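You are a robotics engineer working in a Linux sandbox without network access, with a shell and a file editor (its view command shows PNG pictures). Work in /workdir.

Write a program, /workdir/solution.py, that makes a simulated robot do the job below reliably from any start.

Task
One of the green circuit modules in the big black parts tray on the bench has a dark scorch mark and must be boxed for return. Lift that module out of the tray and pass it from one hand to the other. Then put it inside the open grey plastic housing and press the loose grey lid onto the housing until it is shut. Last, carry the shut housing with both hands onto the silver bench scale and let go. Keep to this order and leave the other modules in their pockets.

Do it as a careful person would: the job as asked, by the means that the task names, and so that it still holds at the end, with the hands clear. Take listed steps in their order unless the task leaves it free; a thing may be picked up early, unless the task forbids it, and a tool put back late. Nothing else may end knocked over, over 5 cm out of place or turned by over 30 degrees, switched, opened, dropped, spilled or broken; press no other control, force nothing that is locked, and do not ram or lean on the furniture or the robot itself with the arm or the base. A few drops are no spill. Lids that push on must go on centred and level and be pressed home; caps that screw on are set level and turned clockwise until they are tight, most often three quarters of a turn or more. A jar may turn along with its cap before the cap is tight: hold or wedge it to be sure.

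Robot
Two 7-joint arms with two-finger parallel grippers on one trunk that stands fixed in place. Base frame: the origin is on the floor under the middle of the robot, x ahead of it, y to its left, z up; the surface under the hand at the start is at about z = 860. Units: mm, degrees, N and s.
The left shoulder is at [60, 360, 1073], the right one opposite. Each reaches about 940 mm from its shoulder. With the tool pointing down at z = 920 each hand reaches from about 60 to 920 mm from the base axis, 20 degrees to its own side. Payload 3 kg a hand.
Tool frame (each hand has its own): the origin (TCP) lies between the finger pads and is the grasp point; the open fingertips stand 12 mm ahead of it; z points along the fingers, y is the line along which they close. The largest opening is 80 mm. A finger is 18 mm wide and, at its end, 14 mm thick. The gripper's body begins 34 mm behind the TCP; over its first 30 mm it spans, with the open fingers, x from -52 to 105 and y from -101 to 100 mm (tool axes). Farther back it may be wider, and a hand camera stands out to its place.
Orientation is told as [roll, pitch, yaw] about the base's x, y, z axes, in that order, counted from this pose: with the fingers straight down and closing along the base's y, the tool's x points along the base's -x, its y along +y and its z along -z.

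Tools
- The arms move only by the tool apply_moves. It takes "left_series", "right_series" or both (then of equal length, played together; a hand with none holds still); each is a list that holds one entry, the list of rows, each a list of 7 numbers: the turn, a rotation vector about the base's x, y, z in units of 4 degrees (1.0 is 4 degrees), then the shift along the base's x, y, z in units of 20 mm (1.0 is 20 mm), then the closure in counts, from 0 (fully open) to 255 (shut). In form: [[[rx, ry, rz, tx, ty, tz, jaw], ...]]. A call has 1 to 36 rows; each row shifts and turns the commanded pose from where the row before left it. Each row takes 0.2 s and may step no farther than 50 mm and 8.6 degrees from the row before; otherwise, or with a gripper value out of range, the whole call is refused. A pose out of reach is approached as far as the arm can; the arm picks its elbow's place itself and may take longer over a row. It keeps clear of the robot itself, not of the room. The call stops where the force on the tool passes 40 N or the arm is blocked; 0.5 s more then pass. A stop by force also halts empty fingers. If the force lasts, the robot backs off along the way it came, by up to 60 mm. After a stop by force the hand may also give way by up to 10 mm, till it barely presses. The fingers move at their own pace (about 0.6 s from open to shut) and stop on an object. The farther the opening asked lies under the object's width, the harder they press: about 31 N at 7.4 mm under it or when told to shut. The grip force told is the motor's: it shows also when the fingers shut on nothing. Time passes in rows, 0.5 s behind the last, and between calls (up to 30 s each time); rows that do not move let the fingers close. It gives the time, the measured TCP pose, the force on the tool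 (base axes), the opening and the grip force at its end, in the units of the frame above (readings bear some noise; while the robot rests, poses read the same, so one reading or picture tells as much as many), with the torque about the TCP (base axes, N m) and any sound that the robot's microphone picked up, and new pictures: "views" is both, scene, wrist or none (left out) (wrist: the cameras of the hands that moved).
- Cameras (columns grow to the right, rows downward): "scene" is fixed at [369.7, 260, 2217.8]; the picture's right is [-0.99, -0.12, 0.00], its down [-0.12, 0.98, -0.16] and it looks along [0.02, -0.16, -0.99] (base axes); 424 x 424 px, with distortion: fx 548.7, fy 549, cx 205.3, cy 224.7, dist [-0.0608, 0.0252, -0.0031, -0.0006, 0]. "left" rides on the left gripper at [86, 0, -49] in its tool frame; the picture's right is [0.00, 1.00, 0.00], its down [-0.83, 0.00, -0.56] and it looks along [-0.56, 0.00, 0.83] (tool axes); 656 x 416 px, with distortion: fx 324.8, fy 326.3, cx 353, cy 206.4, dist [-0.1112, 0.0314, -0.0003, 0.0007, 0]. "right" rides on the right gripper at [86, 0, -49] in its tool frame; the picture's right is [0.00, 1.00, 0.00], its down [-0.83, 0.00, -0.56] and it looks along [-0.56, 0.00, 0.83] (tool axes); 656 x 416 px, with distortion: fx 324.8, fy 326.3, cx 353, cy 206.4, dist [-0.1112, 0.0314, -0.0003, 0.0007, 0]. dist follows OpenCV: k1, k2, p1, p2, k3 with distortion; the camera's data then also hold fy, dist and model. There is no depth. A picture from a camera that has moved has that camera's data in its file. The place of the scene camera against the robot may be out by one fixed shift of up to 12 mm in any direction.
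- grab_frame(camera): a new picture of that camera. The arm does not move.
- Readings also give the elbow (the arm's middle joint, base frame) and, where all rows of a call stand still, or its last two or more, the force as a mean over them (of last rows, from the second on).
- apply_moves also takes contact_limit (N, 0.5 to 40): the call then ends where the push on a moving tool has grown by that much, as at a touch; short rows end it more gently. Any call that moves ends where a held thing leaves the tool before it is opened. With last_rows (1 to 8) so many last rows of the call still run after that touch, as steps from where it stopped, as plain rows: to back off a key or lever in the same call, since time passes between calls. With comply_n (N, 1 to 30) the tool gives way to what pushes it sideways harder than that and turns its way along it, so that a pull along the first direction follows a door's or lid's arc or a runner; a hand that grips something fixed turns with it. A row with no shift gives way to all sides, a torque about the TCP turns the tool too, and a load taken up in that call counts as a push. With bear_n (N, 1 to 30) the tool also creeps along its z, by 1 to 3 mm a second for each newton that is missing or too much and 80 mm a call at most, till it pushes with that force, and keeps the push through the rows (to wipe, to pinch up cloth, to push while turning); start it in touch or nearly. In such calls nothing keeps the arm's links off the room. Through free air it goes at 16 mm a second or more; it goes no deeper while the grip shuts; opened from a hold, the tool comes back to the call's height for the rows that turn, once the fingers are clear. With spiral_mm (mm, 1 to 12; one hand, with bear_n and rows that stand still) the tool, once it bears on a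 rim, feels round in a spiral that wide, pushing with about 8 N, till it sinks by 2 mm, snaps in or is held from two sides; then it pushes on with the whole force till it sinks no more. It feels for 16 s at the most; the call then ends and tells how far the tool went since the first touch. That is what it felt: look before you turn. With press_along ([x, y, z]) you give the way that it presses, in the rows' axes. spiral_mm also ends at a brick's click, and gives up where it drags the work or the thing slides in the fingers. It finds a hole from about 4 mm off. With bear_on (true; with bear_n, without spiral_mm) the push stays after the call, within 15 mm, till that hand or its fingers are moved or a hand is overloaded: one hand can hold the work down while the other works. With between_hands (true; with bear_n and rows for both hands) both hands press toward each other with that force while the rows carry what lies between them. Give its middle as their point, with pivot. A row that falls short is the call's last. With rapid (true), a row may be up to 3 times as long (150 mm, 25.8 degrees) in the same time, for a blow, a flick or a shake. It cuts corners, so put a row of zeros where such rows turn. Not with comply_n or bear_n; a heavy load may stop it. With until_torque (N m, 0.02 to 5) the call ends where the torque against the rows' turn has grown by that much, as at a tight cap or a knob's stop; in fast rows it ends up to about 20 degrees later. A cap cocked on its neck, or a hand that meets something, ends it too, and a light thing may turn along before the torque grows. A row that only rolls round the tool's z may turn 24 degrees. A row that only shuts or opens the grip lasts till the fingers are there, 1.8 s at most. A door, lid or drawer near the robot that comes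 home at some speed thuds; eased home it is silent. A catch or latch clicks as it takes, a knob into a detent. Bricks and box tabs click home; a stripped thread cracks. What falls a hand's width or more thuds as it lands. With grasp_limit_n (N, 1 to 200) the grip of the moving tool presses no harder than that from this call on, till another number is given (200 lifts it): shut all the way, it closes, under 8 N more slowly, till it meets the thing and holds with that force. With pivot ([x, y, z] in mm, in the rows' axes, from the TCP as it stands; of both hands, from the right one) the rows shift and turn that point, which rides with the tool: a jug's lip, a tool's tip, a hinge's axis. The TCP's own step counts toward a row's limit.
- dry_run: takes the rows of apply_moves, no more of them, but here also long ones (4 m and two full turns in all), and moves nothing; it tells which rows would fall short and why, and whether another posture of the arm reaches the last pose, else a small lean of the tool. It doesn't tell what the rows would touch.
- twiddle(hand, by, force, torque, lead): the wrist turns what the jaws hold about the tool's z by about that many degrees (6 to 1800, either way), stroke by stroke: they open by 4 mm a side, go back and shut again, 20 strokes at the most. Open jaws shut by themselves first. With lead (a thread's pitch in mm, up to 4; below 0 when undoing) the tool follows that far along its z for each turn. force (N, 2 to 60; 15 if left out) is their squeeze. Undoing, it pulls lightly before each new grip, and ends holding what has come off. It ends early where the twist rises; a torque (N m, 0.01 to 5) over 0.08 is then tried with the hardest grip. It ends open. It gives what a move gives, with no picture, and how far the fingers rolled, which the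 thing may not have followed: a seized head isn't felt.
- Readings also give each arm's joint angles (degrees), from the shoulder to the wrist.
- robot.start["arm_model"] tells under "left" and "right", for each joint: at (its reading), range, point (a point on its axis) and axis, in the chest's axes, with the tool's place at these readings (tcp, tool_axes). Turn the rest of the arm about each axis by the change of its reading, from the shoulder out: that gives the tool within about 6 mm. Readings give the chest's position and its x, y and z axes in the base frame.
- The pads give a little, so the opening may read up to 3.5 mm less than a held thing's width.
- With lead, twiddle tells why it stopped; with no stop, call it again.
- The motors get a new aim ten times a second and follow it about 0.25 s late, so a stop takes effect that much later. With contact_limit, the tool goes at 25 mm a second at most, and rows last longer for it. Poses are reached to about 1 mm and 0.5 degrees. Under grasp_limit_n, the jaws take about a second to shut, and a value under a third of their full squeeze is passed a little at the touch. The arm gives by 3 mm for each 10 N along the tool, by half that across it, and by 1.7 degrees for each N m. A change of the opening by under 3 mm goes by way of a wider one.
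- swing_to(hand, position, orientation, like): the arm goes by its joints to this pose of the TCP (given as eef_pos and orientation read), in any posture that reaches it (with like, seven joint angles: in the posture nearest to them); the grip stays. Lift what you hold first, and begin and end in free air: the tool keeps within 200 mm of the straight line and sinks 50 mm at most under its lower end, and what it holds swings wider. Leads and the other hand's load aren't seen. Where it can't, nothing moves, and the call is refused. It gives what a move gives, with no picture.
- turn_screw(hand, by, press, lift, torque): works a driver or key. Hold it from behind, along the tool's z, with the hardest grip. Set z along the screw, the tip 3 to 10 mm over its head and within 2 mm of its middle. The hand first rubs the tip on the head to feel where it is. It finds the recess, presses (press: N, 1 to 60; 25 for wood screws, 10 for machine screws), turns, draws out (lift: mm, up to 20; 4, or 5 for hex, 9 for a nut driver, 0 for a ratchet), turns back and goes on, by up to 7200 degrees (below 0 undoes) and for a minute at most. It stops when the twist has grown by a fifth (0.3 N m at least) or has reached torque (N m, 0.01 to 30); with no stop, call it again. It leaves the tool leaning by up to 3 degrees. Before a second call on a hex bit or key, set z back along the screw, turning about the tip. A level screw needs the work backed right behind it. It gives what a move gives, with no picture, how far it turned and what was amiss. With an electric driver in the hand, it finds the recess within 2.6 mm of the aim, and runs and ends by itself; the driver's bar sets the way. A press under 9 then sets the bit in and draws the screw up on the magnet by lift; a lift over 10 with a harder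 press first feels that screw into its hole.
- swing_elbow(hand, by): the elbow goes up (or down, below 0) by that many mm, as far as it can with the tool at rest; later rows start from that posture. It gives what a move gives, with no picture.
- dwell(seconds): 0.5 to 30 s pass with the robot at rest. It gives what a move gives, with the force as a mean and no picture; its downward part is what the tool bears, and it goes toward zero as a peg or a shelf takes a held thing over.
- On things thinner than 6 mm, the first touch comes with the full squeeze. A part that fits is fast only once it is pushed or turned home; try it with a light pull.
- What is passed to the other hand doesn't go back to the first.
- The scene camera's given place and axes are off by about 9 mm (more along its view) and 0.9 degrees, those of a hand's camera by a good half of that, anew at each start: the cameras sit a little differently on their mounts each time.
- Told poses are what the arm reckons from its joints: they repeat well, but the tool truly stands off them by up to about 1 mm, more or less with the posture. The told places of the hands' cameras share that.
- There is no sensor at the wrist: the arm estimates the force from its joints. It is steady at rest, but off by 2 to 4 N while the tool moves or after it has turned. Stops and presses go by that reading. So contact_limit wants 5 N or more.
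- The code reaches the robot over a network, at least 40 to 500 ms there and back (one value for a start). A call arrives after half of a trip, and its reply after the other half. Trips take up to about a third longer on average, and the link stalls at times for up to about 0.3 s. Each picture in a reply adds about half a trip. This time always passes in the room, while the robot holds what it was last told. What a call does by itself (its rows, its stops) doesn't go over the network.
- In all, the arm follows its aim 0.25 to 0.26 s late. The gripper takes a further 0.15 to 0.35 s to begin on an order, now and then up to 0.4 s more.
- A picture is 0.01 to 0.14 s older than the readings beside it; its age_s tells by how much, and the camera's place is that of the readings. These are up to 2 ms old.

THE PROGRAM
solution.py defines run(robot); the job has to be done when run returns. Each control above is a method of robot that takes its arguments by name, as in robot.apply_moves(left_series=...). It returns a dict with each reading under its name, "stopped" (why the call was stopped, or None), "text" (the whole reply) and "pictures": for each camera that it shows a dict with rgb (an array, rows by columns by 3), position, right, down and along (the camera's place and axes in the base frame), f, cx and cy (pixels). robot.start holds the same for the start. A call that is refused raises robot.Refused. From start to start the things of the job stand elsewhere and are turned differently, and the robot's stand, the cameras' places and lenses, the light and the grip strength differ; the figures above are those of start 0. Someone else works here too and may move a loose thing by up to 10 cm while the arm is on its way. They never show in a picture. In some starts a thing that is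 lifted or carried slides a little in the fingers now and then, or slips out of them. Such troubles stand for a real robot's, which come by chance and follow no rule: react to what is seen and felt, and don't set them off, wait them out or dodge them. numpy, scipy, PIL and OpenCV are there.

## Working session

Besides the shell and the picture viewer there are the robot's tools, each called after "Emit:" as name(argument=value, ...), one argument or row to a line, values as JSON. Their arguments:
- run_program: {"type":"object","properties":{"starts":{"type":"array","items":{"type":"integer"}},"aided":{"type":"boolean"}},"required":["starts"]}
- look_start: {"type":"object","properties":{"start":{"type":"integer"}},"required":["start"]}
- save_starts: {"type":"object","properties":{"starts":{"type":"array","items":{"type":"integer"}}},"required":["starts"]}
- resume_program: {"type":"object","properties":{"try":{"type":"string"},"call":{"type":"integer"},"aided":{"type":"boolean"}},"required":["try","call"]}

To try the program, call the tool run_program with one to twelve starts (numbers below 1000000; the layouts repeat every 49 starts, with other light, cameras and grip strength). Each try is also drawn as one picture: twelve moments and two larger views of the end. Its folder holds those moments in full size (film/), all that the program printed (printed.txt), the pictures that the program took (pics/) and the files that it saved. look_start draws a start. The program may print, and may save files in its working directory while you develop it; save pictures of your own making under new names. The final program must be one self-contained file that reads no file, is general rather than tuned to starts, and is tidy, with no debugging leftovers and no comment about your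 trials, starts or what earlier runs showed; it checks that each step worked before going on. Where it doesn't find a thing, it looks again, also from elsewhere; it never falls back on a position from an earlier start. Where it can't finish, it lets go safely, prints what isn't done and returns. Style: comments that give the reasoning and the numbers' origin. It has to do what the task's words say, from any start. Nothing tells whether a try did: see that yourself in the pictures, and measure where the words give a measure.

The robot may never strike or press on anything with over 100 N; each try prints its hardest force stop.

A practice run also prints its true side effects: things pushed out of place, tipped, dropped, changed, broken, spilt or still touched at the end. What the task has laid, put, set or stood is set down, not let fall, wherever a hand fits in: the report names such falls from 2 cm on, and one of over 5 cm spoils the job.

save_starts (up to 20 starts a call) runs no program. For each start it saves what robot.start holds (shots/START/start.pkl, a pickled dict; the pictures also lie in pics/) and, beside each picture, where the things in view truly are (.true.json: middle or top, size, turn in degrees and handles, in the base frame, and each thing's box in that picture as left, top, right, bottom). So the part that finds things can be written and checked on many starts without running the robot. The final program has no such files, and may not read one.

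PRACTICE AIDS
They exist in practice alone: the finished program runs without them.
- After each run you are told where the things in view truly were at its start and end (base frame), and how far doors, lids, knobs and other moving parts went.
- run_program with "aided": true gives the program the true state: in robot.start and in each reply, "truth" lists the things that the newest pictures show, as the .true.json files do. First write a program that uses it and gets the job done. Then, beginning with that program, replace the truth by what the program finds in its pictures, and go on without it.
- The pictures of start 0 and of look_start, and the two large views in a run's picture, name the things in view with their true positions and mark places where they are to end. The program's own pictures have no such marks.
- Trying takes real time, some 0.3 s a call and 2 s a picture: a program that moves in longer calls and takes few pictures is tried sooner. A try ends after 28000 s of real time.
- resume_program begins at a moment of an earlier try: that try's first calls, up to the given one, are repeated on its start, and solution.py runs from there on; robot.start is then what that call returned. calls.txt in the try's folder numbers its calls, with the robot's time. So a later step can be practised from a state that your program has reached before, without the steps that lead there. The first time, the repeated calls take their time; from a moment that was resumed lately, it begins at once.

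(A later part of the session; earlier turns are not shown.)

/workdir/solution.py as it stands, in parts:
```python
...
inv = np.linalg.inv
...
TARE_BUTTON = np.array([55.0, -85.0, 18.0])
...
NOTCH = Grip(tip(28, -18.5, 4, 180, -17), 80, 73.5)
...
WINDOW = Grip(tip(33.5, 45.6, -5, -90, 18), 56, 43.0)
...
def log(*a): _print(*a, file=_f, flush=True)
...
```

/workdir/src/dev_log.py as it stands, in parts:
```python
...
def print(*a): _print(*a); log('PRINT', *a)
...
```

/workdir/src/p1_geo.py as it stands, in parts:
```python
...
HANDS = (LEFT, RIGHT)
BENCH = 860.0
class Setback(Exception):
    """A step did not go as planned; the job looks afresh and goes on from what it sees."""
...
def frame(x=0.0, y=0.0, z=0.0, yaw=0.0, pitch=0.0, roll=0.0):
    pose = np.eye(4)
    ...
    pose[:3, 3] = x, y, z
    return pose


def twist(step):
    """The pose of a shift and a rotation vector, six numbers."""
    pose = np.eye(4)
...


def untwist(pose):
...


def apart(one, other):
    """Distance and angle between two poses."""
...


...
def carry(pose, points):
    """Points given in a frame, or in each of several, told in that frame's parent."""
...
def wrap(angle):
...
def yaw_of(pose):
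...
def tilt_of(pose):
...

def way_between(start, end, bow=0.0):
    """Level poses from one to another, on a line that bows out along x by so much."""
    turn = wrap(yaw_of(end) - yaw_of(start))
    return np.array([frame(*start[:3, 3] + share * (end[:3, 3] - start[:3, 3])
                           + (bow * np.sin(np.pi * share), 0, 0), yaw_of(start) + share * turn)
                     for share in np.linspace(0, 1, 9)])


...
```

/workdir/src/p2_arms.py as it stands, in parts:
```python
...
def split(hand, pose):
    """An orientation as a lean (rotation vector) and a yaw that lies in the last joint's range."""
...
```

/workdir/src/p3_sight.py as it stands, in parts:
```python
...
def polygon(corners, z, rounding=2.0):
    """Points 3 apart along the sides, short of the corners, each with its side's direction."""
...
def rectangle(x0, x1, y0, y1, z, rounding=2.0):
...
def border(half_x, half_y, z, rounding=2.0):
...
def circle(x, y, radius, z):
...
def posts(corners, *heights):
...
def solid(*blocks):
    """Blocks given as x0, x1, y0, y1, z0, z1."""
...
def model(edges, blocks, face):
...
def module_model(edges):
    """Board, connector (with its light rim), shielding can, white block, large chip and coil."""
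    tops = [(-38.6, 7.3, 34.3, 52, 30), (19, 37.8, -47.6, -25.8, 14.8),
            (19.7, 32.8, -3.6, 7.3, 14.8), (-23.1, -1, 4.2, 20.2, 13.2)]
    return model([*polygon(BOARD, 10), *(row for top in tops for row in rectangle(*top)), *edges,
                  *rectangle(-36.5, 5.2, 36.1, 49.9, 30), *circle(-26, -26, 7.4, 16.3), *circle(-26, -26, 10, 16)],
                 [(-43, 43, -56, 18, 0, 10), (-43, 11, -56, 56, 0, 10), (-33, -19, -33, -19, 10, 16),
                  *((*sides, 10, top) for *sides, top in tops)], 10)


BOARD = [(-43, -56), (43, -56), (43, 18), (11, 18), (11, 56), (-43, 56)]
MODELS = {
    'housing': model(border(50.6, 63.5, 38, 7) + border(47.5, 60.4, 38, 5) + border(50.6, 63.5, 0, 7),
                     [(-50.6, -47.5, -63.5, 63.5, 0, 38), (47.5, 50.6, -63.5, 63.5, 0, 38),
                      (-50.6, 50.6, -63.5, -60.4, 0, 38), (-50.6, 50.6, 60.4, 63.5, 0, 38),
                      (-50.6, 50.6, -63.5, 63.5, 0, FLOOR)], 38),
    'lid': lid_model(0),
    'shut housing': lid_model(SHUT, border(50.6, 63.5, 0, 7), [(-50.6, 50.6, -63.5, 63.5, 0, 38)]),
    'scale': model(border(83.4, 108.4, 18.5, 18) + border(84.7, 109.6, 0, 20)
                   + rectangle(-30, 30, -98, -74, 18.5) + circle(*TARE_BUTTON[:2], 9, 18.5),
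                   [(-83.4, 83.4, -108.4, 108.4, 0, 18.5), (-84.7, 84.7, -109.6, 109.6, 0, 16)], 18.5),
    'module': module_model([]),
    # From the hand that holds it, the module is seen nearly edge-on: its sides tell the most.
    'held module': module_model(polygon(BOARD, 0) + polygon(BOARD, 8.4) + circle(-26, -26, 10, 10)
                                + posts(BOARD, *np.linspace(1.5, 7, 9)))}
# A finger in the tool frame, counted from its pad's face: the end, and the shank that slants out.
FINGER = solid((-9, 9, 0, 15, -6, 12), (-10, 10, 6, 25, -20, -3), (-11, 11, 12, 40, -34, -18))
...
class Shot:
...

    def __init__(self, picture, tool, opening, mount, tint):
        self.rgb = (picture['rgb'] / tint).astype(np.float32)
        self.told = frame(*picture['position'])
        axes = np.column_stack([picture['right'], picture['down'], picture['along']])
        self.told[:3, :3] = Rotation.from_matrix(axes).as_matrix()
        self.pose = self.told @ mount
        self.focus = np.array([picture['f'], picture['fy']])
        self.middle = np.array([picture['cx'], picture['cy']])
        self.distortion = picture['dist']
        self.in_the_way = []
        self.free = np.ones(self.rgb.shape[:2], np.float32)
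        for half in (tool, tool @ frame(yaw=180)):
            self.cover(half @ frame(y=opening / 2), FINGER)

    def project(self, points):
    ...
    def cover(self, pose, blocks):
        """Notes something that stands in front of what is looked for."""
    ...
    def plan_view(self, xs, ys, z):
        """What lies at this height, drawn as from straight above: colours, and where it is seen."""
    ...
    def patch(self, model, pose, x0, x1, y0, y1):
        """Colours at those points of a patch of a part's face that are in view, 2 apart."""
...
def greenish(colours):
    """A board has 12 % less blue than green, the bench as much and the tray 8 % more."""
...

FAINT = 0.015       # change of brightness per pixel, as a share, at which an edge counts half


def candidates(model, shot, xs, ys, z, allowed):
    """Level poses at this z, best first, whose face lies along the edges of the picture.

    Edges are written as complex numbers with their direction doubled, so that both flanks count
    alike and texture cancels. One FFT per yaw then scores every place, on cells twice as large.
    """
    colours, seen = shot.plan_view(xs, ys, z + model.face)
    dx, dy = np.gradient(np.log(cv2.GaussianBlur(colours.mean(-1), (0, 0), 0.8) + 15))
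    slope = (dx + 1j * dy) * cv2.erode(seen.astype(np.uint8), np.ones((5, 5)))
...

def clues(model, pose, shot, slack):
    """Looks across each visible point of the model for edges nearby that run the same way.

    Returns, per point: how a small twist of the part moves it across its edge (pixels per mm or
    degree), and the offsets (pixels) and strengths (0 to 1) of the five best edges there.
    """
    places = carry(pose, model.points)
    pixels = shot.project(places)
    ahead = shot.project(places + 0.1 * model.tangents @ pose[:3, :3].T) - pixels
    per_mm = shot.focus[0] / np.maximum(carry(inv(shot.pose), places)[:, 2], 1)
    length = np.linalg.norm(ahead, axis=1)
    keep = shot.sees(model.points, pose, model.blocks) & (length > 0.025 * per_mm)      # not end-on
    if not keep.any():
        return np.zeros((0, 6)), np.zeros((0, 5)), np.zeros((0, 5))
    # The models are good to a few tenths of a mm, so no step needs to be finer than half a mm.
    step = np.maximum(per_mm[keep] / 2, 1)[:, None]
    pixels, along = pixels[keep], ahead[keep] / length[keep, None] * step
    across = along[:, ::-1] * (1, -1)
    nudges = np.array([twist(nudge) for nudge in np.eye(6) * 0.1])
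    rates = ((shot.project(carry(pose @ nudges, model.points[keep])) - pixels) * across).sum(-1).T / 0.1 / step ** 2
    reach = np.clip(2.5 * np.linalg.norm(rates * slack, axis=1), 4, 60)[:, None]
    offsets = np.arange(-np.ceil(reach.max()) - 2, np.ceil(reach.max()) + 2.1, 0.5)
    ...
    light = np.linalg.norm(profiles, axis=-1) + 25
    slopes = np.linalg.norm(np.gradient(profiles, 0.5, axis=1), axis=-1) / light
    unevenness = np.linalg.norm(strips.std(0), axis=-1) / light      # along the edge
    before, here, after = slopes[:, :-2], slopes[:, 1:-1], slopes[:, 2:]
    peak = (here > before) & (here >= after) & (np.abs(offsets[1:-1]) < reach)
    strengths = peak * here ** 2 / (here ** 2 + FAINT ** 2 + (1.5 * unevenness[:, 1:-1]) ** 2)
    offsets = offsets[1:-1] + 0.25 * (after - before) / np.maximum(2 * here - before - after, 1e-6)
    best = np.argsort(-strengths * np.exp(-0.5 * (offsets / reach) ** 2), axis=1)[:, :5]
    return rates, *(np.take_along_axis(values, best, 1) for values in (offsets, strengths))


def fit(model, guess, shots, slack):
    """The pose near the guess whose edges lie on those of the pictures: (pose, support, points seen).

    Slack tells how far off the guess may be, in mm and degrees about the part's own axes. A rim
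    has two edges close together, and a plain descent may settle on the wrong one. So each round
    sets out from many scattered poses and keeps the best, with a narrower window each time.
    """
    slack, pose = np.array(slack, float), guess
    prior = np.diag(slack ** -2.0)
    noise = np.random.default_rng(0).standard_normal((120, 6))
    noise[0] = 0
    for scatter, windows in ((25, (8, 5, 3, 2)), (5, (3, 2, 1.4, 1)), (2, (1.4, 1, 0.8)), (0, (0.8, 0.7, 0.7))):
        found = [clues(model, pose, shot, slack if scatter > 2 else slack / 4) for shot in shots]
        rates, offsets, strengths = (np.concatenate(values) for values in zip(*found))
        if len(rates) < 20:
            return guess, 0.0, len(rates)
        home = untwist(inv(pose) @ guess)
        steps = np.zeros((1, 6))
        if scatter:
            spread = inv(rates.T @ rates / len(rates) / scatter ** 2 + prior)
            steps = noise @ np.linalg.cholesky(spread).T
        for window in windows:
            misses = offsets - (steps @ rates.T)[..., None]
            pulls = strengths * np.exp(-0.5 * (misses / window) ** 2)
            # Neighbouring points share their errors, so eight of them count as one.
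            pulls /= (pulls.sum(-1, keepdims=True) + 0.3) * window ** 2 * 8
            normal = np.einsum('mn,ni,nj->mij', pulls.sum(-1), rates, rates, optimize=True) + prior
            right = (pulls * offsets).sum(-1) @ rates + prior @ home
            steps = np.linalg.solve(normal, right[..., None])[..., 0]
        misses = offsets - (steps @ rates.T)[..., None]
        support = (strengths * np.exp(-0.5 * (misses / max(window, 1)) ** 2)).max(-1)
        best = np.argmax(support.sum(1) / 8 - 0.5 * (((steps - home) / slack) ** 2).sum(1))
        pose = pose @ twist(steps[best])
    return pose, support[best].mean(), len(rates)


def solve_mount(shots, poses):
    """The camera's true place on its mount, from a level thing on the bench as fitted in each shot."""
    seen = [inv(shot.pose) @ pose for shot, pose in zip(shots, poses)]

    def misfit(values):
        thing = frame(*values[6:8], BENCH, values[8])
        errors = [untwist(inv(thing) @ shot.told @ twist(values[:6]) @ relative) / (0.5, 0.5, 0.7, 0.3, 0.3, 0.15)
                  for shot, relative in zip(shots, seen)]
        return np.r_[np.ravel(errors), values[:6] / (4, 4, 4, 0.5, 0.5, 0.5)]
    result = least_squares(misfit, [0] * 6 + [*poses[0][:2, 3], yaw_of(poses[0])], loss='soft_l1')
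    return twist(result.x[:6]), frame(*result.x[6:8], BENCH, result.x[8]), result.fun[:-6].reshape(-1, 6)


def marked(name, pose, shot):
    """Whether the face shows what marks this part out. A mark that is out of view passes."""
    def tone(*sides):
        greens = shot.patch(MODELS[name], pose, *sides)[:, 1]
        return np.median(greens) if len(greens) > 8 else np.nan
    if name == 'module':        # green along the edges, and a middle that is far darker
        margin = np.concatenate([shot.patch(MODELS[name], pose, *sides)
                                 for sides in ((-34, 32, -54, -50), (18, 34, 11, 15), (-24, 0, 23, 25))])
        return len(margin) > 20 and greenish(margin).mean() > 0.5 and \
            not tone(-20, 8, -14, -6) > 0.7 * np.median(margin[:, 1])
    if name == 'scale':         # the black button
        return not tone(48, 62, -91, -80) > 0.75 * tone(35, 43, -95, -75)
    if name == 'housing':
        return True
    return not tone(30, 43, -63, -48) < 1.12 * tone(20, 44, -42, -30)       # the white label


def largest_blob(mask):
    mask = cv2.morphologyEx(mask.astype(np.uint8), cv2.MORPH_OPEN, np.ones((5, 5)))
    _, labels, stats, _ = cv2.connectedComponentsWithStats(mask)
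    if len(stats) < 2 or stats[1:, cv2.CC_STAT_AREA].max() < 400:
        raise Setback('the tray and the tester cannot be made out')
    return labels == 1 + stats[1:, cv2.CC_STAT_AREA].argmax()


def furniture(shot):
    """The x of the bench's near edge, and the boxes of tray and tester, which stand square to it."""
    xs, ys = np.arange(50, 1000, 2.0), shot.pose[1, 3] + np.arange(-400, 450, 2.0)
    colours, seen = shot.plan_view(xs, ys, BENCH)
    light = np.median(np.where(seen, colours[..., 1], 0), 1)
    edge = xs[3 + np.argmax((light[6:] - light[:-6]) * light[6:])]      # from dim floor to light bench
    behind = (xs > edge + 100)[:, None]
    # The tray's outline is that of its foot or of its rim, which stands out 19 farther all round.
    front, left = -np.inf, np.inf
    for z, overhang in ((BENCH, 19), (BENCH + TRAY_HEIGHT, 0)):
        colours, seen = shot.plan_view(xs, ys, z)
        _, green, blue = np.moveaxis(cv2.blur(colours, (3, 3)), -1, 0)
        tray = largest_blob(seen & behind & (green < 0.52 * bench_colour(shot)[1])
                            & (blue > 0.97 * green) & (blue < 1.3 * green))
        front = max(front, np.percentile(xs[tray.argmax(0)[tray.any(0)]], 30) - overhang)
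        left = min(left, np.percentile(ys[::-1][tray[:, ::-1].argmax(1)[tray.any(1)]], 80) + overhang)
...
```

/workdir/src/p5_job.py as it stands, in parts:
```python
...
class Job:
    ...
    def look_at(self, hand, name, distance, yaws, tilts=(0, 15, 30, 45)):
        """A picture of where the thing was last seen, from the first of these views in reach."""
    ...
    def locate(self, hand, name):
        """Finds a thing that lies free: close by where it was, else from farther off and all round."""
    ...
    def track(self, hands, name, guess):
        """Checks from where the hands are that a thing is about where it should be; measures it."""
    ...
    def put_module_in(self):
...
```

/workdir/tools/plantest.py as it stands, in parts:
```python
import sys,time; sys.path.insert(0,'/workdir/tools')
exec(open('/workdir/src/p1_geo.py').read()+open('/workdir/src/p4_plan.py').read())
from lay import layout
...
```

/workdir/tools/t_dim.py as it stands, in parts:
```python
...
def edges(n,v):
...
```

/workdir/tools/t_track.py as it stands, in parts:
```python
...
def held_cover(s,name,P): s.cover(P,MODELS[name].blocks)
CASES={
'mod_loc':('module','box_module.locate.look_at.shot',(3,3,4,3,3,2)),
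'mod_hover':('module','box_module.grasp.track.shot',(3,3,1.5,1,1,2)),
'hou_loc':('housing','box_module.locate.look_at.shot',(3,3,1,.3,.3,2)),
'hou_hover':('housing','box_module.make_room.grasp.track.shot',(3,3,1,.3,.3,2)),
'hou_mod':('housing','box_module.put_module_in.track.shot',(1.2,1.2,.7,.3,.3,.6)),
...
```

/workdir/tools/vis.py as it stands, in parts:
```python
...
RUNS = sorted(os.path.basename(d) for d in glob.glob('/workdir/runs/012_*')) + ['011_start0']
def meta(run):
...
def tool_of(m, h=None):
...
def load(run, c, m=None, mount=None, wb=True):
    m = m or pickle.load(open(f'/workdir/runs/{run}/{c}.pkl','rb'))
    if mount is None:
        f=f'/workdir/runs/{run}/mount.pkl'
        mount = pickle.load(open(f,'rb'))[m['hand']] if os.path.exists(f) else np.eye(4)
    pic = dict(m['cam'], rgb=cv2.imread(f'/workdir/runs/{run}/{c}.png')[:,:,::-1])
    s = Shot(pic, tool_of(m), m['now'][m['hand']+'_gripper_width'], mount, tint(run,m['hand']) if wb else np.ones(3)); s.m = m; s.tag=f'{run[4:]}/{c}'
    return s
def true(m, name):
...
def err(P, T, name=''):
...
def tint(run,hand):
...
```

View /workdir/view/scale_carry.png

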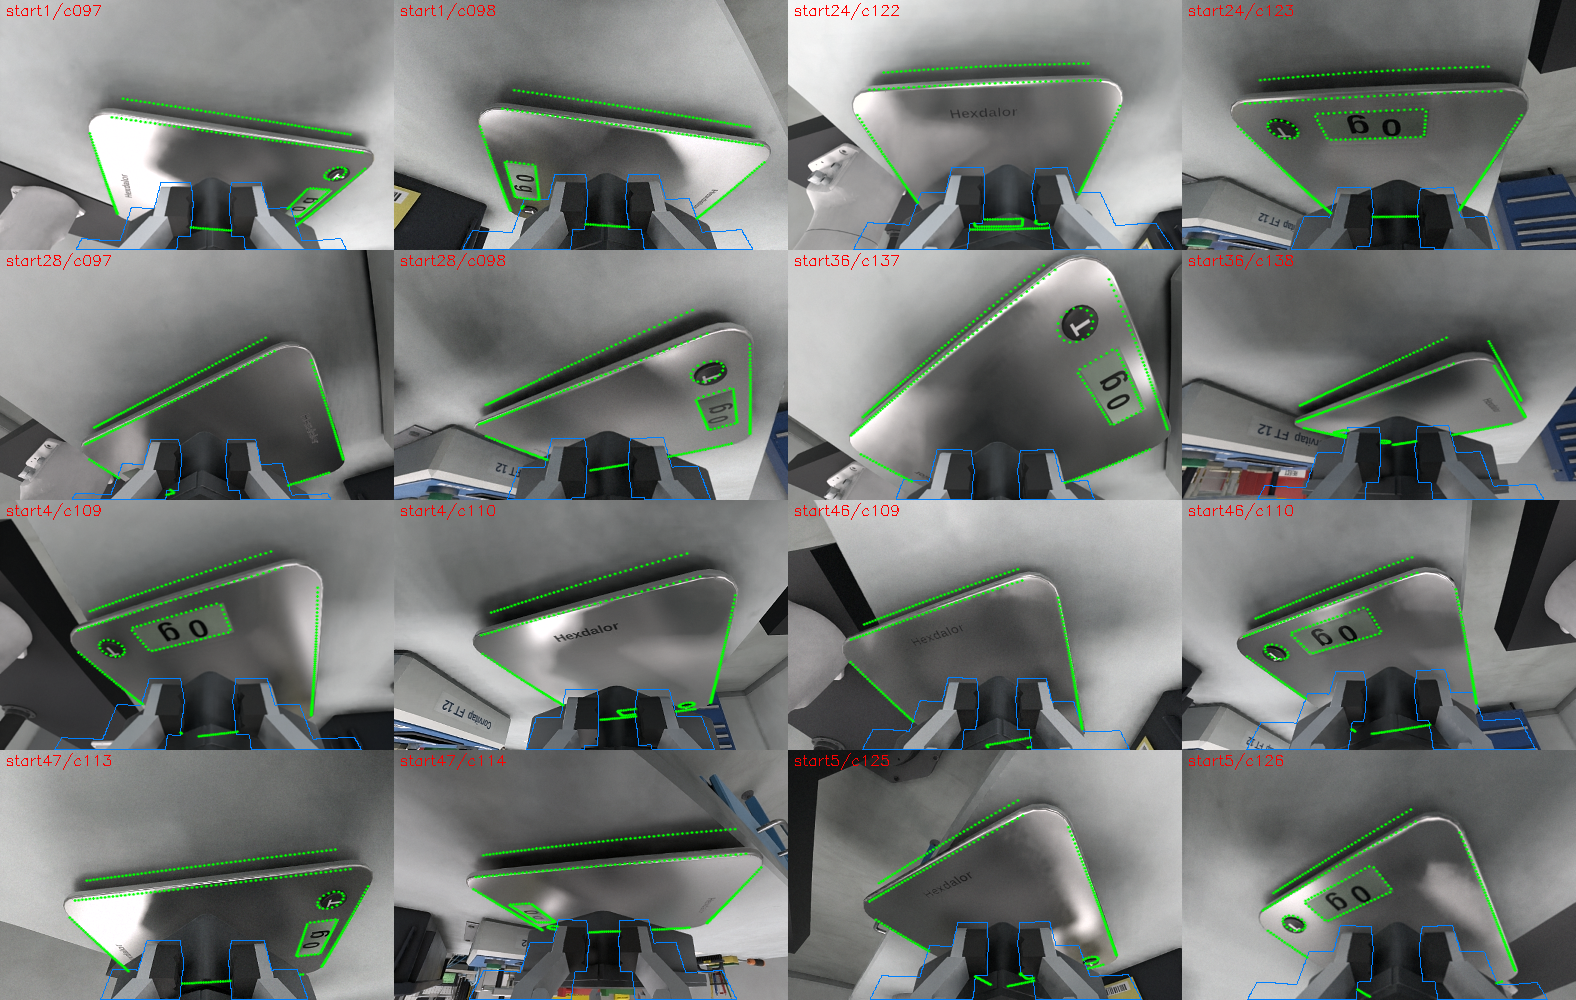

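```bash
cd /workdir; cat > /tmp/a.py <<'E'
exec(open('/workdir/tools/vis.py').read())
rng=np.random.default_rng(0)
M=model(border(83.4, 108.4, 18.5, 18)+ rectangle(-30, 30, -98, -74, 18.5) + circle(*TARE_BUTTON[:2], 9, 18.5),[(-83.4, 83.4, -108.4, 108.4, 0, 18.5)],18.5)
for run in RUNS:
    ms=[(c,m) for c,m in meta(run) if m['where']=='weigh.track.shot']
    if len(ms)<4: continue
    ss=[load(run,c,m) for c,m in ms[-2:]]; T,_=true(ms[-1][1],'scale'); H,_=true(ms[-1][1],'housing')
    for s in ss: s.cover(H,solid((-55,55,-68,68,0,42)))
    P,q,n=fit(M,T@twist([2,-2,0,0,0,1]),ss,(3,3,1,.3,.3,2))
    w=[fit(M,T@frame(*d),ss,(3,3,1,.3,.3,2))[1] for d in ((30,0),(-30,0),(0,30),(0,-30),(60,0),(0,60),(-60,0),(0,-60),(40,40))]
    print(run,err(P,T),'%.2f'%q,n,(np.array(w)*100).astype(int))
print()
A=model(polygon(BOARD,0)+polygon(BOARD,8.4)+polygon(BOARD,10)+circle(-26,-26,10,10)+circle(-26,-26,10,16)+posts(BOARD,*np.linspace(1.5,7,9)),[(-43,43,-56,18,0,10),(-43,11,-56,56,0,10),(-33,-19,-33,-19,10,16),(-38.6,7.3,34.3,52,10,30),(19,37.8,-47.6,-25.8,10,14.8),(19.7,32.8,-3.6,7.3,10,14.8)],10)
far=[r for r in polygon(BOARD,10) if not (r[3]==0 and r[0]>0)]
B=model(polygon(BOARD,0)+polygon(BOARD,8.4)+far+circle(-26,-26,10,10)+circle(-26,-26,10,16)+posts(BOARD,*np.linspace(1.5,7,9)),[(-43,43,-56,18,0,10),(-43,11,-56,56,0,10),(-33,-19,-33,-19,10,16),(-38.6,7.3,34.3,52,10,30),(19,37.8,-47.6,-25.8,10,14.8),(19.7,32.8,-3.6,7.3,10,14.8)],10)
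for run in RUNS:
    for c,m in meta(run):
        if m['where']!='box_module.put_module_in.track.shot': continue
        s=load(run,c,m); T,tl=true(m,'module'); G=tool_of(m)@inv(NOTCH.pose)
        if T is None: continue
        cen=carry(T,np.array([[0,0,15.]]))[0]; out=f"{s.tag} true {(inv(G)@np.r_[cen,1])[:3]-(0,0,15)} {tl-tilt_of(G):.0f}"
        for Mo in (MODELS['held module'],A,B):
            R=[fit(Mo,tool_of(m)@frame(pitch=a)@inv(NOTCH.pose),[s],(2,.7,2,.4,3,.4)) for a in (0,-4,4)]
            P,q,n=max(R,key=lambda r:r[1]); out+=f" | {G[:3,:3].T@(carry(P,np.array([[0,0,15.]]))[0]-cen)} {tilt_of(P)-tl:.0f} q{q*100:.0f}"
        print(out)
E
python3 /tmp/a.py
```

```text
012_start1 [ 1.5  0.2  0.6 -0.4  0.   0.3] 0.65 385 [38 42 34 32 31 29 34 27  9]
012_start24 [-0.6 -0.7  0.5  0.   0.3 -0.4] 0.71 330 [26 27 40 47 22 37 22 45 12]
012_start28 [-0.6 -0.3  0.1 -0.2  0.  -0.8] 0.64 342 [26 25 38 41 24 38 20 40 16]
012_start36 [ 0.7 -2.   0.5 -0.  -0.2 -0.2] 0.70 352 [27 24 43 48 22 39 16 49 10]
012_start4 [-0.2 -0.1  0.8  0.1 -0.1 -0.5] 0.64 345 [31 26 30 28 24 28 25 28 13]
012_start46 [ 0.3  0.5  0.7 -0.1  0.1  0.5] 0.70 320 [29 27 38 38 21 39 24 33 11]
012_start47 [ 1.8 -0.7  0.1 -0.1  0.  -0.2] 0.78 382 [44 41 35 34 33 32 32 32  9]
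012_start5 [-0.2  1.2  0.   0.   0.1  0.2] 0.60 329 [25 28 38 37 23 42 27 30  9]
011_start0 [-0.4  0.3  0.2  0.1  0.2 -0. ] 0.71 340 [25 30 34 38 18 34 29 34  8]

start1/c046 true [ 0.3 -0.6 -1.2] 0 | [-0.3  0.1  2. ] -1 q55 | [-0.3  0.1  1.8] -1 q59 | [-0.3  0.   1.9] -1 q60
start20/c058 true [-0.1  1.1 -0.3] -1 | [-0.9 -0.   2. ] 1 q53 | [-0.9 -0.2  2. ] 1 q56 | [-0.9 -0.1  1.9] 1 q57
start24/c058 true [-0.3  0.9 -1.3] 1 | [ 0.1 -1.2  0.8] 1 q56 | [-0.3 -1.2  0.4] 1 q60 | [-0.3 -1.1  0.3] 1 q59
start28/c046 true [0.7 0.2 0. ] -0 | [ 0.6 -0.5  1.6] 0 q59 | [ 0.3 -0.3  0.4] 1 q60 | [ 0.3 -0.3  0.4] 1 q60
start36/c076 true [-1.3  1.9 -2.4] 1 | [ 1.  -1.6  0.7] 1 q58 | [ 1.1 -1.7  0.9] 1 q59 | [ 1.  -1.6  0.9] 1 q60
start36/c087 true [-1.   1.8 -2.3] 2 | [ 0.1 -1.9  1. ] 1 q59 | [ 0.  -1.9  1.2] 0 q59 | [ 0.1 -1.9  1.2] 1 q60
start4/c058 true [ 0.7  0.9 -0.5] 1 | [-0.7 -0.7  0.5] 0 q57 | [-0.8 -0.7  0.4] 1 q60 | [-0.8 -0.6  0.4] 1 q63
start46/c058 true [-0.5  0.3  0.3] -1 | [0.  0.3 2.1] 0 q55 | [-0.   0.2  2.2] 0 q61 | [-0.   0.2  2.2] 0 q61
start47/c062 true [ 0.5 -0.1  0.8] -0 | [-0.8  0.1  0.5] -0 q55 | [-1.2  0.2  0.4] -0 q60 | [-1.2  0.2  0.4] 0 q60
start5/c074 true [-0.3  0.3  0.9] -0 | [-0.3 -0.3  1.6] -1 q50 | [-0.2 -0.5  1.5] -1 q53 | [-0.2 -0.5  1.5] -1 q54
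start0/c058 true [-0.2  1.1  1.5] -0 | [ 0.4 -1.1  0.5] 1 q59 | [ 0.4 -1.2  0.6] 1 q66 | [ 0.4 -1.2  0.6] 1 q69
```

```bash
cd /workdir; python3 - <<'E'
import re
p='src/p3_sight.py'; s=open(p).read()
s=s.replace('''    'scale': model(border(83.4, 108.4, 18.5, 18) + border(84.7, 109.6, 0, 20)
                   + rectangle(-30, 30, -98, -74, 18.5) + circle(*TARE_BUTTON[:2], 9, 18.5),
                   [(-83.4, 83.4, -108.4, 108.4, 0, 18.5), (-84.7, 84.7, -109.6, 109.6, 0, 16)], 18.5),
    'module': module_model([]),
    # From the hand that holds it, the module is seen nearly edge-on: its sides tell the most.
    'held module': module_model(polygon(BOARD, 0) + polygon(BOARD, 8.4) + circle(-26, -26, 10, 10)
                                + posts(BOARD, *np.linspace(1.5, 7, 9)))}
''','''    'scale': model(border(83.4, 108.4, 18.5, 18) + rectangle(-30, 30, -98, -74, 18.5)       # plate, display
                   + circle(*TARE_BUTTON[:2], 9, 18.5), [(-83.4, 83.4, -108.4, 108.4, 0, 18.5)], 18.5),
    'module': module_model([row for top in COMPONENTS for row in rectangle(*top)]
                           + rectangle(-36.5, 5.2, 36.1, 49.9, 30) + circle(-26, -26, 7.4, 16.3)),
    # From the hand that holds it, the module is seen nearly edge-on: its sides tell the most.
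    'held module': module_model(polygon(BOARD, 0) + polygon(BOARD, 8.4) + circle(-26, -26, 10, 10)
                                + posts(BOARD, *np.linspace(1.5, 7, 9)))}
''')
s=s.replace('''    """Board, connector (with its light rim), shielding can, white block, large chip and coil."""
    tops = [(-38.6, 7.3, 34.3, 52, 30), (19, 37.8, -47.6, -25.8, 14.8),
            (19.7, 32.8, -3.6, 7.3, 14.8), (-23.1, -1, 4.2, 20.2, 13.2)]
    return model([*polygon(BOARD, 10), *(row for top in tops for row in rectangle(*top)), *edges,
                  *rectangle(-36.5, 5.2, 36.1, 49.9, 30), *circle(-26, -26, 7.4, 16.3), *circle(-26, -26, 10, 16)],
                 [(-43, 43, -56, 18, 0, 10), (-43, 11, -56, 56, 0, 10), (-33, -19, -33, -19, 10, 16),
                  *((*sides, 10, top) for *sides, top in tops)], 10)


BOARD = [(-43, -56), (43, -56), (43, 18), (11, 18), (11, 56), (-43, 56)]
''','''    """The board, the coil on it, and further edges."""
    return model([*polygon(BOARD, 10), *circle(-26, -26, 10, 16), *edges],
                 [(-43, 43, -56, 18, 0, 10), (-43, 11, -56, 56, 0, 10), (-33, -19, -33, -19, 10, 16),
                  *((*sides, 10, top) for *sides, top in COMPONENTS)], 10)


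BOARD = [(-43, -56), (43, -56), (43, 18), (11, 18), (11, 56), (-43, 56)]
# Sides and top of the connector, the shielding can, the white block and the large chip.
COMPONENTS = [(-38.6, 7.3, 34.3, 52, 30), (19, 37.8, -47.6, -25.8, 14.8),
              (19.7, 32.8, -3.6, 7.3, 14.8), (-23.1, -1, 4.2, 20.2, 13.2)]
''')
s=s.replace('''    Returns, per point: how a small twist of the part moves it across its edge (pixels per mm or
    degree), and the offsets (pixels) and strengths (0 to 1) of the five best edges there.
''','''    Returns, per point: its edge's direction, how a small twist of the part moves it across that
    (pixels per mm or degree), and the offsets (pixels) and strengths (0 to 1) of the five best edges.
''')
s=s.replace("return np.zeros((0, 6)), np.zeros((0, 5)), np.zeros((0, 5))","return [np.zeros((0, size)) for size in (3, 6, 5, 5)]")
s=s.replace("    return rates, *(np.take_along_axis(values, best, 1) for values in (offsets, strengths))","    return model.tangents[keep], rates, *(np.take_along_axis(values, best, 1) for values in (offsets, strengths))")
s=s.replace("        rates, offsets, strengths = (np.concatenate","        tangents, rates, offsets, strengths = (np.concatenate")
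s=s.replace("    return pose, support[best].mean(), len(rates)\n","""    # A part that has shifted along one pair of its sides still fits those, so the worse pair counts.
    runs = tangents[:, :2] ** 2
    return pose, (support[best] @ runs / (runs.sum(0) + 3)).min(), support[best].mean()
""")
open(p,'w').write(s)
E
cat > tools/t_sep.py <<'E'
exec(open('/workdir/tools/t_track.py').read().split("for case in sys.argv")[0])
CASES['scale_carry']=('scale','weigh.track.shot',(3,3,1,.3,.3,2)); CASES['scale_loc']=('scale','weigh.locate.look_at.shot',(3,3,1,.3,.3,2))
for case in sys.argv[1:] or CASES:
    name,where,slack=CASES[case]; R=[];W=[]
    if case in('mod_left',): continue
    for run in RUNS:
        for c,m in meta(run):
            if m['where']!=where: continue
            T,tl=true(m,name); tool=tool_of(m)
            if T is None: continue
            s=load(run,c,m)
            G={'mod_right':NOTCH,'lid_held':WINDOW}.get(case)
            if G: T=tool@inv(G.pose)
            elif tl or ('loc' in case and np.linalg.norm((inv(s.pose)@T)[:2,3])>60): continue
            if case=='hou_mod': held_cover(s,'module',tool@inv(NOTCH.pose))
            if case=='hou_lid': held_cover(s,'lid',tool@inv(WINDOW.pose))
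            if case=='scale_carry':
                H,_=true(m,'housing')
                if H is None or H[2,3]<880: continue
                s.cover(H,solid((-55,55,-68,68,0,42)))
            if name=='shut housing':
                L,ltl=true(m,'lid')
                if L is None or ltl or T[2,3]>880: continue
                if abs(wrap(yaw_of(L)-yaw_of(T)))>90: T=T@frame(yaw=180)
            M=MODELS['held module' if G and name=='module' else name]
            R.append(fit(M,T@twist(rng.standard_normal(6)*slack*0.6),[s],slack)[1:])
            for d in ((25,0),(0,25),(-50,0),(0,-50))[len(R)%2::2]: W.append(fit(M,T@frame(*d),[s],slack)[1:])
    R=np.array(R)*100;W=np.array(W)*100
    print(case,len(R),'MIN right',np.sort(R[:,0])[:3].astype(int),int(np.median(R[:,0])),'wrong',np.sort(W[:,0])[-3:].astype(int),'| MEAN right',np.sort(R[:,1])[:3].astype(int),'wrong',np.sort(W[:,1])[-3:].astype(int),flush=True)
E
python3 tools/t_sep.py
```

```text
mod_loc 35 MIN right [62 64 65] 71 wrong [30 30 31] | MEAN right [63 66 67] wrong [34 34 34]
mod_hover 15 MIN right [44 55 60] 62 wrong [30 30 33] | MEAN right [57 61 62] wrong [33 34 34]
hou_loc 39 MIN right [74 75 75] 83 wrong [25 25 28] | MEAN right [78 79 79] wrong [50 51 51]
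hou_hover 13 MIN right [70 71 72] 74 wrong [23 25 48] | MEAN right [78 78 78] wrong [52 53 57]
hou_mod 11 MIN right [56 57 58] 66 wrong [23 26 26] | MEAN right [67 71 71] wrong [43 44 48]
hou_lid 10 MIN right [50 51 53] 69 wrong [26 27 28] | MEAN right [53 69 77] wrong [50 50 51]
lid_loc 10 MIN right [56 69 71] 73 wrong [21 22 25] | MEAN right [72 74 76] wrong [35 38 39]
lid_hover 10 MIN right [76 77 79] 81 wrong [22 23 28] | MEAN right [80 82 83] wrong [38 38 43]
shut_loc 20 MIN right [59 60 61] 74 wrong [20 23 26] | MEAN right [67 73 73] wrong [35 35 35]
shut_hover 16 MIN right [52 57 60] 67 wrong [27 29 29] | MEAN right [56 61 65] wrong [40 41 42]
mod_right 11 MIN right [34 37 40] 50 wrong [29 30 47] | MEAN right [53 55 58] wrong [36 38 47]
lid_held 10 MIN right [66 67 67] 73 wrong [23 24 31] | MEAN right [69 72 75] wrong [39 40 44]
scale_carry 18 MIN right [57 61 62] 73 wrong [20 21 26] | MEAN right [70 70 71] wrong [53 55 59]
scale_loc 21 MIN right [53 53 57] 64 wrong [19 19 26] | MEAN right [64 65 66] wrong [39 44 44]
```

```bash
cd /workdir; cp -r src /tmp/src_aided_backup; cp solution.py /tmp/solution_aided.py; python3 - <<'E'
p='src/p3_sight.py'; s=open(p).read()

s=s.replace('''    def __init__(self, picture, tool, opening, mount, tint):
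        self.rgb = (picture['rgb'] / tint).astype(np.float32)
        self.told = frame(*picture['position'])
        axes = np.column_stack([picture['right'], picture['down'], picture['along']])
        self.told[:3, :3] = Rotation.from_matrix(axes).as_matrix()
        self.pose = self.told @ mount
        self.focus = np.array([picture['f'], picture['fy']])
        self.middle = np.array([picture['cx'], picture['cy']])
        self.distortion = picture['dist']
        self.in_the_way = []
        self.free = np.ones(self.rgb.shape[:2], np.float32)
        for half in (tool, tool @ frame(yaw=180)):
            self.cover(half @ frame(y=opening / 2), FINGER)
''','''    def __init__(self, picture, tool, opening, mount):
        self.rgb = picture['rgb'].astype(np.float32)
        self.told = frame(*picture['position'])
        axes = np.column_stack([picture['right'], picture['down'], picture['along']])
        self.told[:3, :3] = Rotation.from_matrix(axes).as_matrix()
        self.focus = np.array([picture['f'], picture['fy']])
        self.middle = np.array([picture['cx'], picture['cy']])
        self.distortion = picture['dist']
        self.fingers = [tool @ frame(yaw=half) @ frame(y=opening / 2) for half in (0, 180)]
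        self.aim(mount)

    def aim(self, mount):
        """Sets how far the camera truly sits off its told place."""
        self.pose = self.told @ mount
        self.in_the_way = []
        self.free = np.ones(self.rgb.shape[:2], np.float32)
        for finger in self.fingers:
            self.cover(finger, FINGER)
''')

a=s.index('def candidates('); b=s.index('def clues(')
s=s[:a]+'''def candidates(model, shot, z):
    """Level poses at this z, best first, whose face lies along the edges of the picture.

    Edges are written as complex numbers with their direction doubled, so that both flanks count
    alike and texture cancels. One FFT per yaw then scores every place, on cells of 3 mm.
    """
    distance = (z + model.face - shot.pose[2, 3]) / shot.pose[2, 2]
    xs, ys = (shot.pose[i, 3] + distance * shot.pose[i, 2] + np.arange(-distance, distance, 1.5) for i in (0, 1))
    colours, seen = shot.plan_view(xs, ys, z + model.face)
    dx, dy = np.gradient(np.log(cv2.GaussianBlur(colours.mean(-1), (0, 0), 0.8) + 15))
    slope = (dx + 1j * dy) * cv2.erode(seen.astype(np.uint8), np.ones((5, 5)))
    field = slope ** 2 / (np.abs(slope) ** 2 + FAINT ** 2)
    field = (gaussian_filter(field, 1.0) - gaussian_filter(field, 5.0))[::2, ::2]    # drops soft shadows
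    shape = [scipy.fft.next_fast_len(size + 47) for size in field.shape]    # room for the largest part
    spectrum = scipy.fft.fft2(field.astype(np.complex64), shape)
    on_face = model.points[:, 2] == model.face
    places, tangents = (v[on_face, 0] + 1j * v[on_face, 1] for v in (model.points, model.tangents))
    best, best_yaw = np.zeros(field.shape, np.float32), np.zeros(field.shape)
    for yaw in range(0, 360, 3):
        turn = np.exp(1j * np.radians(yaw))
        template = np.zeros(shape, np.complex64)
        cells = -places * turn / 3
        np.add.at(template, (np.rint(cells.real).astype(int), np.rint(cells.imag).astype(int)),
                  -np.conj(tangents * turn) ** 2)
        score = scipy.fft.ifft2(spectrum * scipy.fft.fft2(template)).real[:len(best), :len(best.T)]
        best_yaw[score > best] = yaw
        best = np.maximum(best, score)
    peaks = np.argwhere((best == cv2.dilate(best, np.ones((15, 15)))) & (best > 0) & seen[::2, ::2])
    return [frame(xs[2 * i], ys[2 * j], z, best_yaw[i, j]) for i, j in sorted(peaks, key=lambda p: -best[tuple(p)])]


'''+s[b:]

s=s.replace('''lie on those of the pictures: (pose, support, points seen).''','''lie on those of the pictures, and what share of them does.''')
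s=s.replace("            return guess, 0.0, len(rates)\n","            return guess, 0.0\n")
s=s.replace("(runs.sum(0) + 3)).min(), support[best].mean()","(runs.sum(0) + 3)).min()")

a=s.index('def solve_mount('); b=s.index('def largest_blob(')
s=s[:a]+'''def marked(name, pose, shot):
    """Whether the face shows what marks this part out."""
    def tone(*sides):
        greens = shot.patch(MODELS[name], pose, *sides)[:, 1]
        return np.median(greens) if len(greens) > 8 else np.nan
    if name == 'module':        # green along the edges, and scorched in the middle
        margin = np.concatenate([shot.patch(MODELS[name], pose, *sides)
                                 for sides in ((-34, 32, -54, -50), (18, 34, 11, 15), (-24, 0, 23, 25))])
        return (len(margin) > 20 and greenish(margin).mean() > 0.5
                and tone(-20, 8, -14, -6) < 0.7 * np.median(margin[:, 1]))
    if name == 'scale':         # the black button
        return tone(48, 62, -91, -80) < 0.75 * tone(35, 43, -95, -75)
    return name == 'housing' or tone(30, 43, -63, -48) > 1.12 * tone(20, 44, -42, -30)      # the white label


def sightings(name, shot, heights, allowed, least):
    """The poses, best first, at which the picture shows the part with at least this support.

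    It is taken to lie flat at one of the heights, unless it fits clearly better when askew.
    """
    model, found = MODELS[name], []
    for z in heights:
        guesses = filter(allowed, candidates(model, shot, z))
        if name == 'module':
            guesses = (guess for guess in guesses if greenish(shot.patch(model, guess, -40, 40, -52, 16)).sum() > 200)
        for guess in itertools.islice(guesses, 8 if name == 'module' else 3):
            pose, support = fit(model, guess, [shot], (4, 4, 5, 0.7, 0.7, 2.5))
            if support < CLEAR and len(heights) > 1:
                askew = fit(model, fit(model, guess, [shot], (5, 5, 8, 8, 8, 3))[0], [shot], (3, 3, 4, 3, 3, 2))
                if askew[1] > support + 0.05:
                    pose, support = askew
            if support > least and marked(name, pose, shot):
                found.append((support, pose))
        if any(support >= CLEAR for support, _ in found):
            break
    return [pose for _, pose in sorted(found, key=lambda pair: -pair[0])]


def solve_mount(shots, poses):
    """The camera's true place on its mount, from a level thing on the bench as fitted in each shot.

    Returns that, the thing's pose, and the worst misfit in units of a fit's usual error.
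    """
    seen = [inv(shot.pose) @ pose for shot, pose in zip(shots, poses)]

    def misfit(values):
        thing = frame(*values[6:8], BENCH, values[8])
        errors = [untwist(inv(thing) @ shot.told @ twist(values[:6]) @ relative) / (0.5, 0.5, 0.7, 0.3, 0.3, 0.15)
                  for shot, relative in zip(shots, seen)]
        return np.r_[np.ravel(errors), values[:6] / (4, 4, 4, 0.5, 0.5, 0.5)]
    result = least_squares(misfit, [0] * 6 + [*poses[0][:2, 3], yaw_of(poses[0])], loss='soft_l1')
    return twist(result.x[:6]), frame(*result.x[6:8], BENCH, result.x[8]), np.abs(result.fun).max()


def find_mount(shots, housing):
    """A camera sits some 5 mm and half a degree off its told place. Seen from all round, the
    housing must stay in one place and on the bench, which tells that error to about 1 mm."""
    poses = []
    for shot in shots:
        found = sightings('housing', shot, [BENCH], lambda pose: apart(pose, housing)[0] < 30, FAIR)
        if not found:
            raise Setback('the housing was lost from sight while a camera was being set')
        poses.append(facing(found[0], housing))
    for _ in range(3):
        mount, housing, misfit = solve_mount(shots, poses)
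        for shot in shots:
            shot.aim(mount)
        poses = [fit(MODELS['housing'], housing, [shot], (1.5, 1.5, 1.5, 0.5, 0.5, 0.5))[0] for shot in shots]
    if misfit > 5:
        raise Setback('the views of the housing disagree')
    return mount


'''+s[b:]
s=s.replace('''FAINT = 0.015       # change of brightness per pixel, as a share, at which an edge counts half
''','''FAINT = 0.015       # change of brightness per pixel, as a share, at which an edge counts half
# Support: chance edges give a wrong pose up to 0.3, and glare or shadow leave the right one 0.5 to 0.8.
SLIGHT, FAIR, CLEAR = 0.3, 0.4, 0.6
''')
open(p,'w').write(s)

p='src/p1_geo.py'; s=open(p).read()
s=s.replace('''def way_between(''','''def facing(pose, other):
    """The pose or its half turn, whichever is nearer the other: the open housing looks alike in both."""
    return pose if pose[:3, 0] @ other[:3, 0] > 0 else pose @ frame(yaw=180)


def way_between(''')
open(p,'w').write(s)

p='tools/vis.py'; s=open(p).read()
s=s.replace("mount, tint(run,m['hand']) if wb else np.ones(3)); s.m","mount); s.rgb/=(tint(run,m['hand']) if wb else 1); s.m")
open(p,'w').write(s)
E
cat > tools/t_cal.py <<'E'
exec(open('/workdir/tools/vis.py').read())
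_sm=solve_mount
def solve_mount(*a):
    global LAST; LAST=_sm(*a); return LAST
for run in (sys.argv[1:] or RUNS):
    ms = meta(run); old=pickle.load(open(f'/workdir/runs/{run}/mount.pkl','rb'))
    for hand in HANDS:
        shots=[load(run,c,m,np.eye(4)) for c,m in ms if m['hand']==hand and m['where'] in('get_bearings.look_at.shot',)]
        T,_=true(shots[-1].m,'housing'); t=time.time()
        try: M=find_mount(shots,T@frame(6,-5,0,2))
        except Setback as e: print(run,hand,e); continue
        print(run[4:],hand[0],untwist(M),'vs old',untwist(inv(old[hand])@M),'err',err(LAST[1],T,'housing')[[0,1,5]],'misfit %.1f'%LAST[2],'%.1fs'%(time.time()-t))
E
python3 tools/t_cal.py
```

```text
start1 l [-0.2  1.8 -1.   0.2 -0.1  0.1] vs old [-0.5 -0.3  0.3 -0.1  0.1 -0.2] err [-0.5 -0.4 -0.1] misfit 1.5 2.1s
start1 r [-0.4  4.1  0.5 -0.2 -0.  -0. ] vs old [-0.2  0.4  0.2  0.1  0.1 -0.2] err [-0.4 -0.3  0. ] misfit 1.0 1.7s
start18 l [ 0.1 -0.2  2.2  0.3 -0.2 -0.4] vs old [-0.4  0.2  0.7  0.1  0.   0.5] err [-0.8 -0.2 -0.8] misfit 2.0 1.9s
start18 r [ 0.4  0.9 -0.5 -0.1  0.  -0.2] vs old [-0.   0.5  0.   0.1 -0.  -0.2] err [-1.2  0.1 -0.3] misfit 1.2 1.9s
start20 l [ 0.5  1.1  1.9 -0.   0.2 -0.1] vs old [ 0.9 -1.   9.4 -0.  -0.4  0.5] err [14.5 10.8 89.5] misfit 3.3 2.1s
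012_start20 right the housing was lost from sight while a camera was being set
start21 l [ 1.4 -1.8  5.5 -0.   0.2  0.1] vs old [ 0.2 -0.2  0.2 -0.  -0.1  0.2] err [-0.5  1.2  0.2] misfit 1.4 2.0s
start21 r [-0.9  0.9 -1.9  0.2  0.2  0.1] vs old [ 0.7  0.8  0.3  0.2 -0.2 -0.1] err [0.4 0.5 0. ] misfit 1.7 1.8s
start24 l [-3.3  8.9  2.  -0.1 -0.2 -0.1] vs old [ 0.5 -0.1  0.3  0.  -0.2  0.3] err [-0.2  0.8 -0.2] misfit 2.2 2.3s
start24 r [-0.8  0.9  7.8  0.1 -0.6 -0. ] vs old [-0.8  0.3  0.2  0.1  0.2 -0.2] err [ 0.4  1.  -0.4] misfit 1.9 1.9s
start28 l [ 4.8 -3.9 -7.6  0.3 -0.2  0.1] vs old [-0.3 -0.1  0.2  0.   0.1 -0.2] err [1.  0.2 0.5] misfit 1.9 2.0s
start28 r [-0.8  0.1  7.5  0.3  0.2  0. ] vs old [ 0.2  0.2  0.3  0.1 -0.  -0.3] err [0.5 0.1 0.7] misfit 1.9 2.1s
start36 l [ 1.1 -3.6  8.5 -0.1  0.1  0. ] vs old [ 0.3 -0.2  0.2 -0.  -0.1  0.2] err [ 0.5 -0.4 -0.5] misfit 2.1 1.8s
start36 r [-0.8  3.5  2.7 -0.2 -0.1  0. ] vs old [ 0.6  0.2  0.3  0.1 -0.1 -0.2] err [-0.   0.7 -0.1] misfit 1.1 1.9s
start4 l [ 1.2  3.9  3.7 -0.3  0.1  0.1] vs old [ 0.5 -0.4  0.1 -0.1 -0.2 -0. ] err [ 0.9 -1.4  0.3] misfit 1.0 3.3s
start4 r [-4.5 -1.5  2.6  0.2 -0.4  0. ] vs old [ 0.4  0.7  0.3  0.2 -0.1 -0.3] err [ 0.5 -0.3  0.2] misfit 1.1 2.0s
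start40 l [-2.1  2.9 -5.9 -0.3 -0.1  0. ] vs old [ 0.8  0.1  0.3  0.1 -0.3  0.5] err [-0.5  1.1 -0.1] misfit 1.6 1.9s
start40 r [2.1 4.  8.5 0.  0.1 0.1] vs old [-0.5 -0.1  0.3  0.   0.2 -0. ] err [-0.7  0.4  0.3] misfit 2.1 1.8s
start46 l [ 1.1  2.9 -7.3  0.5  0.3 -0.2] vs old [ 0.2 -0.2  0.1 -0.  -0.1  0.2] err [-1.3  0.4  0.4] misfit 1.8 2.0s
start46 r [ 2.2  1.9 -7.6 -0.6 -0.  -0. ] vs old [ 0.2 -1.3  0.4 -0.3  0.  -0.9] err [-0.4  0.3  0.7] misfit 1.9 1.9s
start47 l [2.6 0.7 7.6 0.  0.2 0.1] vs old [-0.   0.1  0.3  0.   0.  -0.1] err [-0.9 -1.  -0.4] misfit 1.9 2.2s
start47 r [ 0.7  4.7 -6.7 -0.1 -0.  -0. ] vs old [-1.2  0.1  0.5 -0.2  0.1 -0.1] err [-2.5 -1.4 -0.3] misfit 1.7 2.3s
start5 l [-1.8  5.4 -2.7 -0.1  0.   0.1] vs old [-0.3 -0.5  0.2 -0.1  0.  -0.2] err [-0.7  1.6  0.4] misfit 2.3 1.9s
start5 r [-1.3  5.1  0.5  0.5 -0.2  0.1] vs old [ 0.5  0.8  0.3  0.2 -0.1  0.1] err [0.1 0.5 0.6] misfit 1.3 1.6s
start0 l [-2.1 -1.5 -5.9  0.1 -0.   0.1] vs old [-0.7  0.2  0.3  0.1  0.1  0.3] err [-0.4  0.8 -0.4] misfit 1.7 2.3s
start0 r [ 5.5  2.6 -1.7 -0.2 -0.1 -0. ] vs old [-0.4  0.4  0.3  0.1  0.1 -0.6] err [-0.2  1.1  0.4] misfit 1.4 1.6s
```

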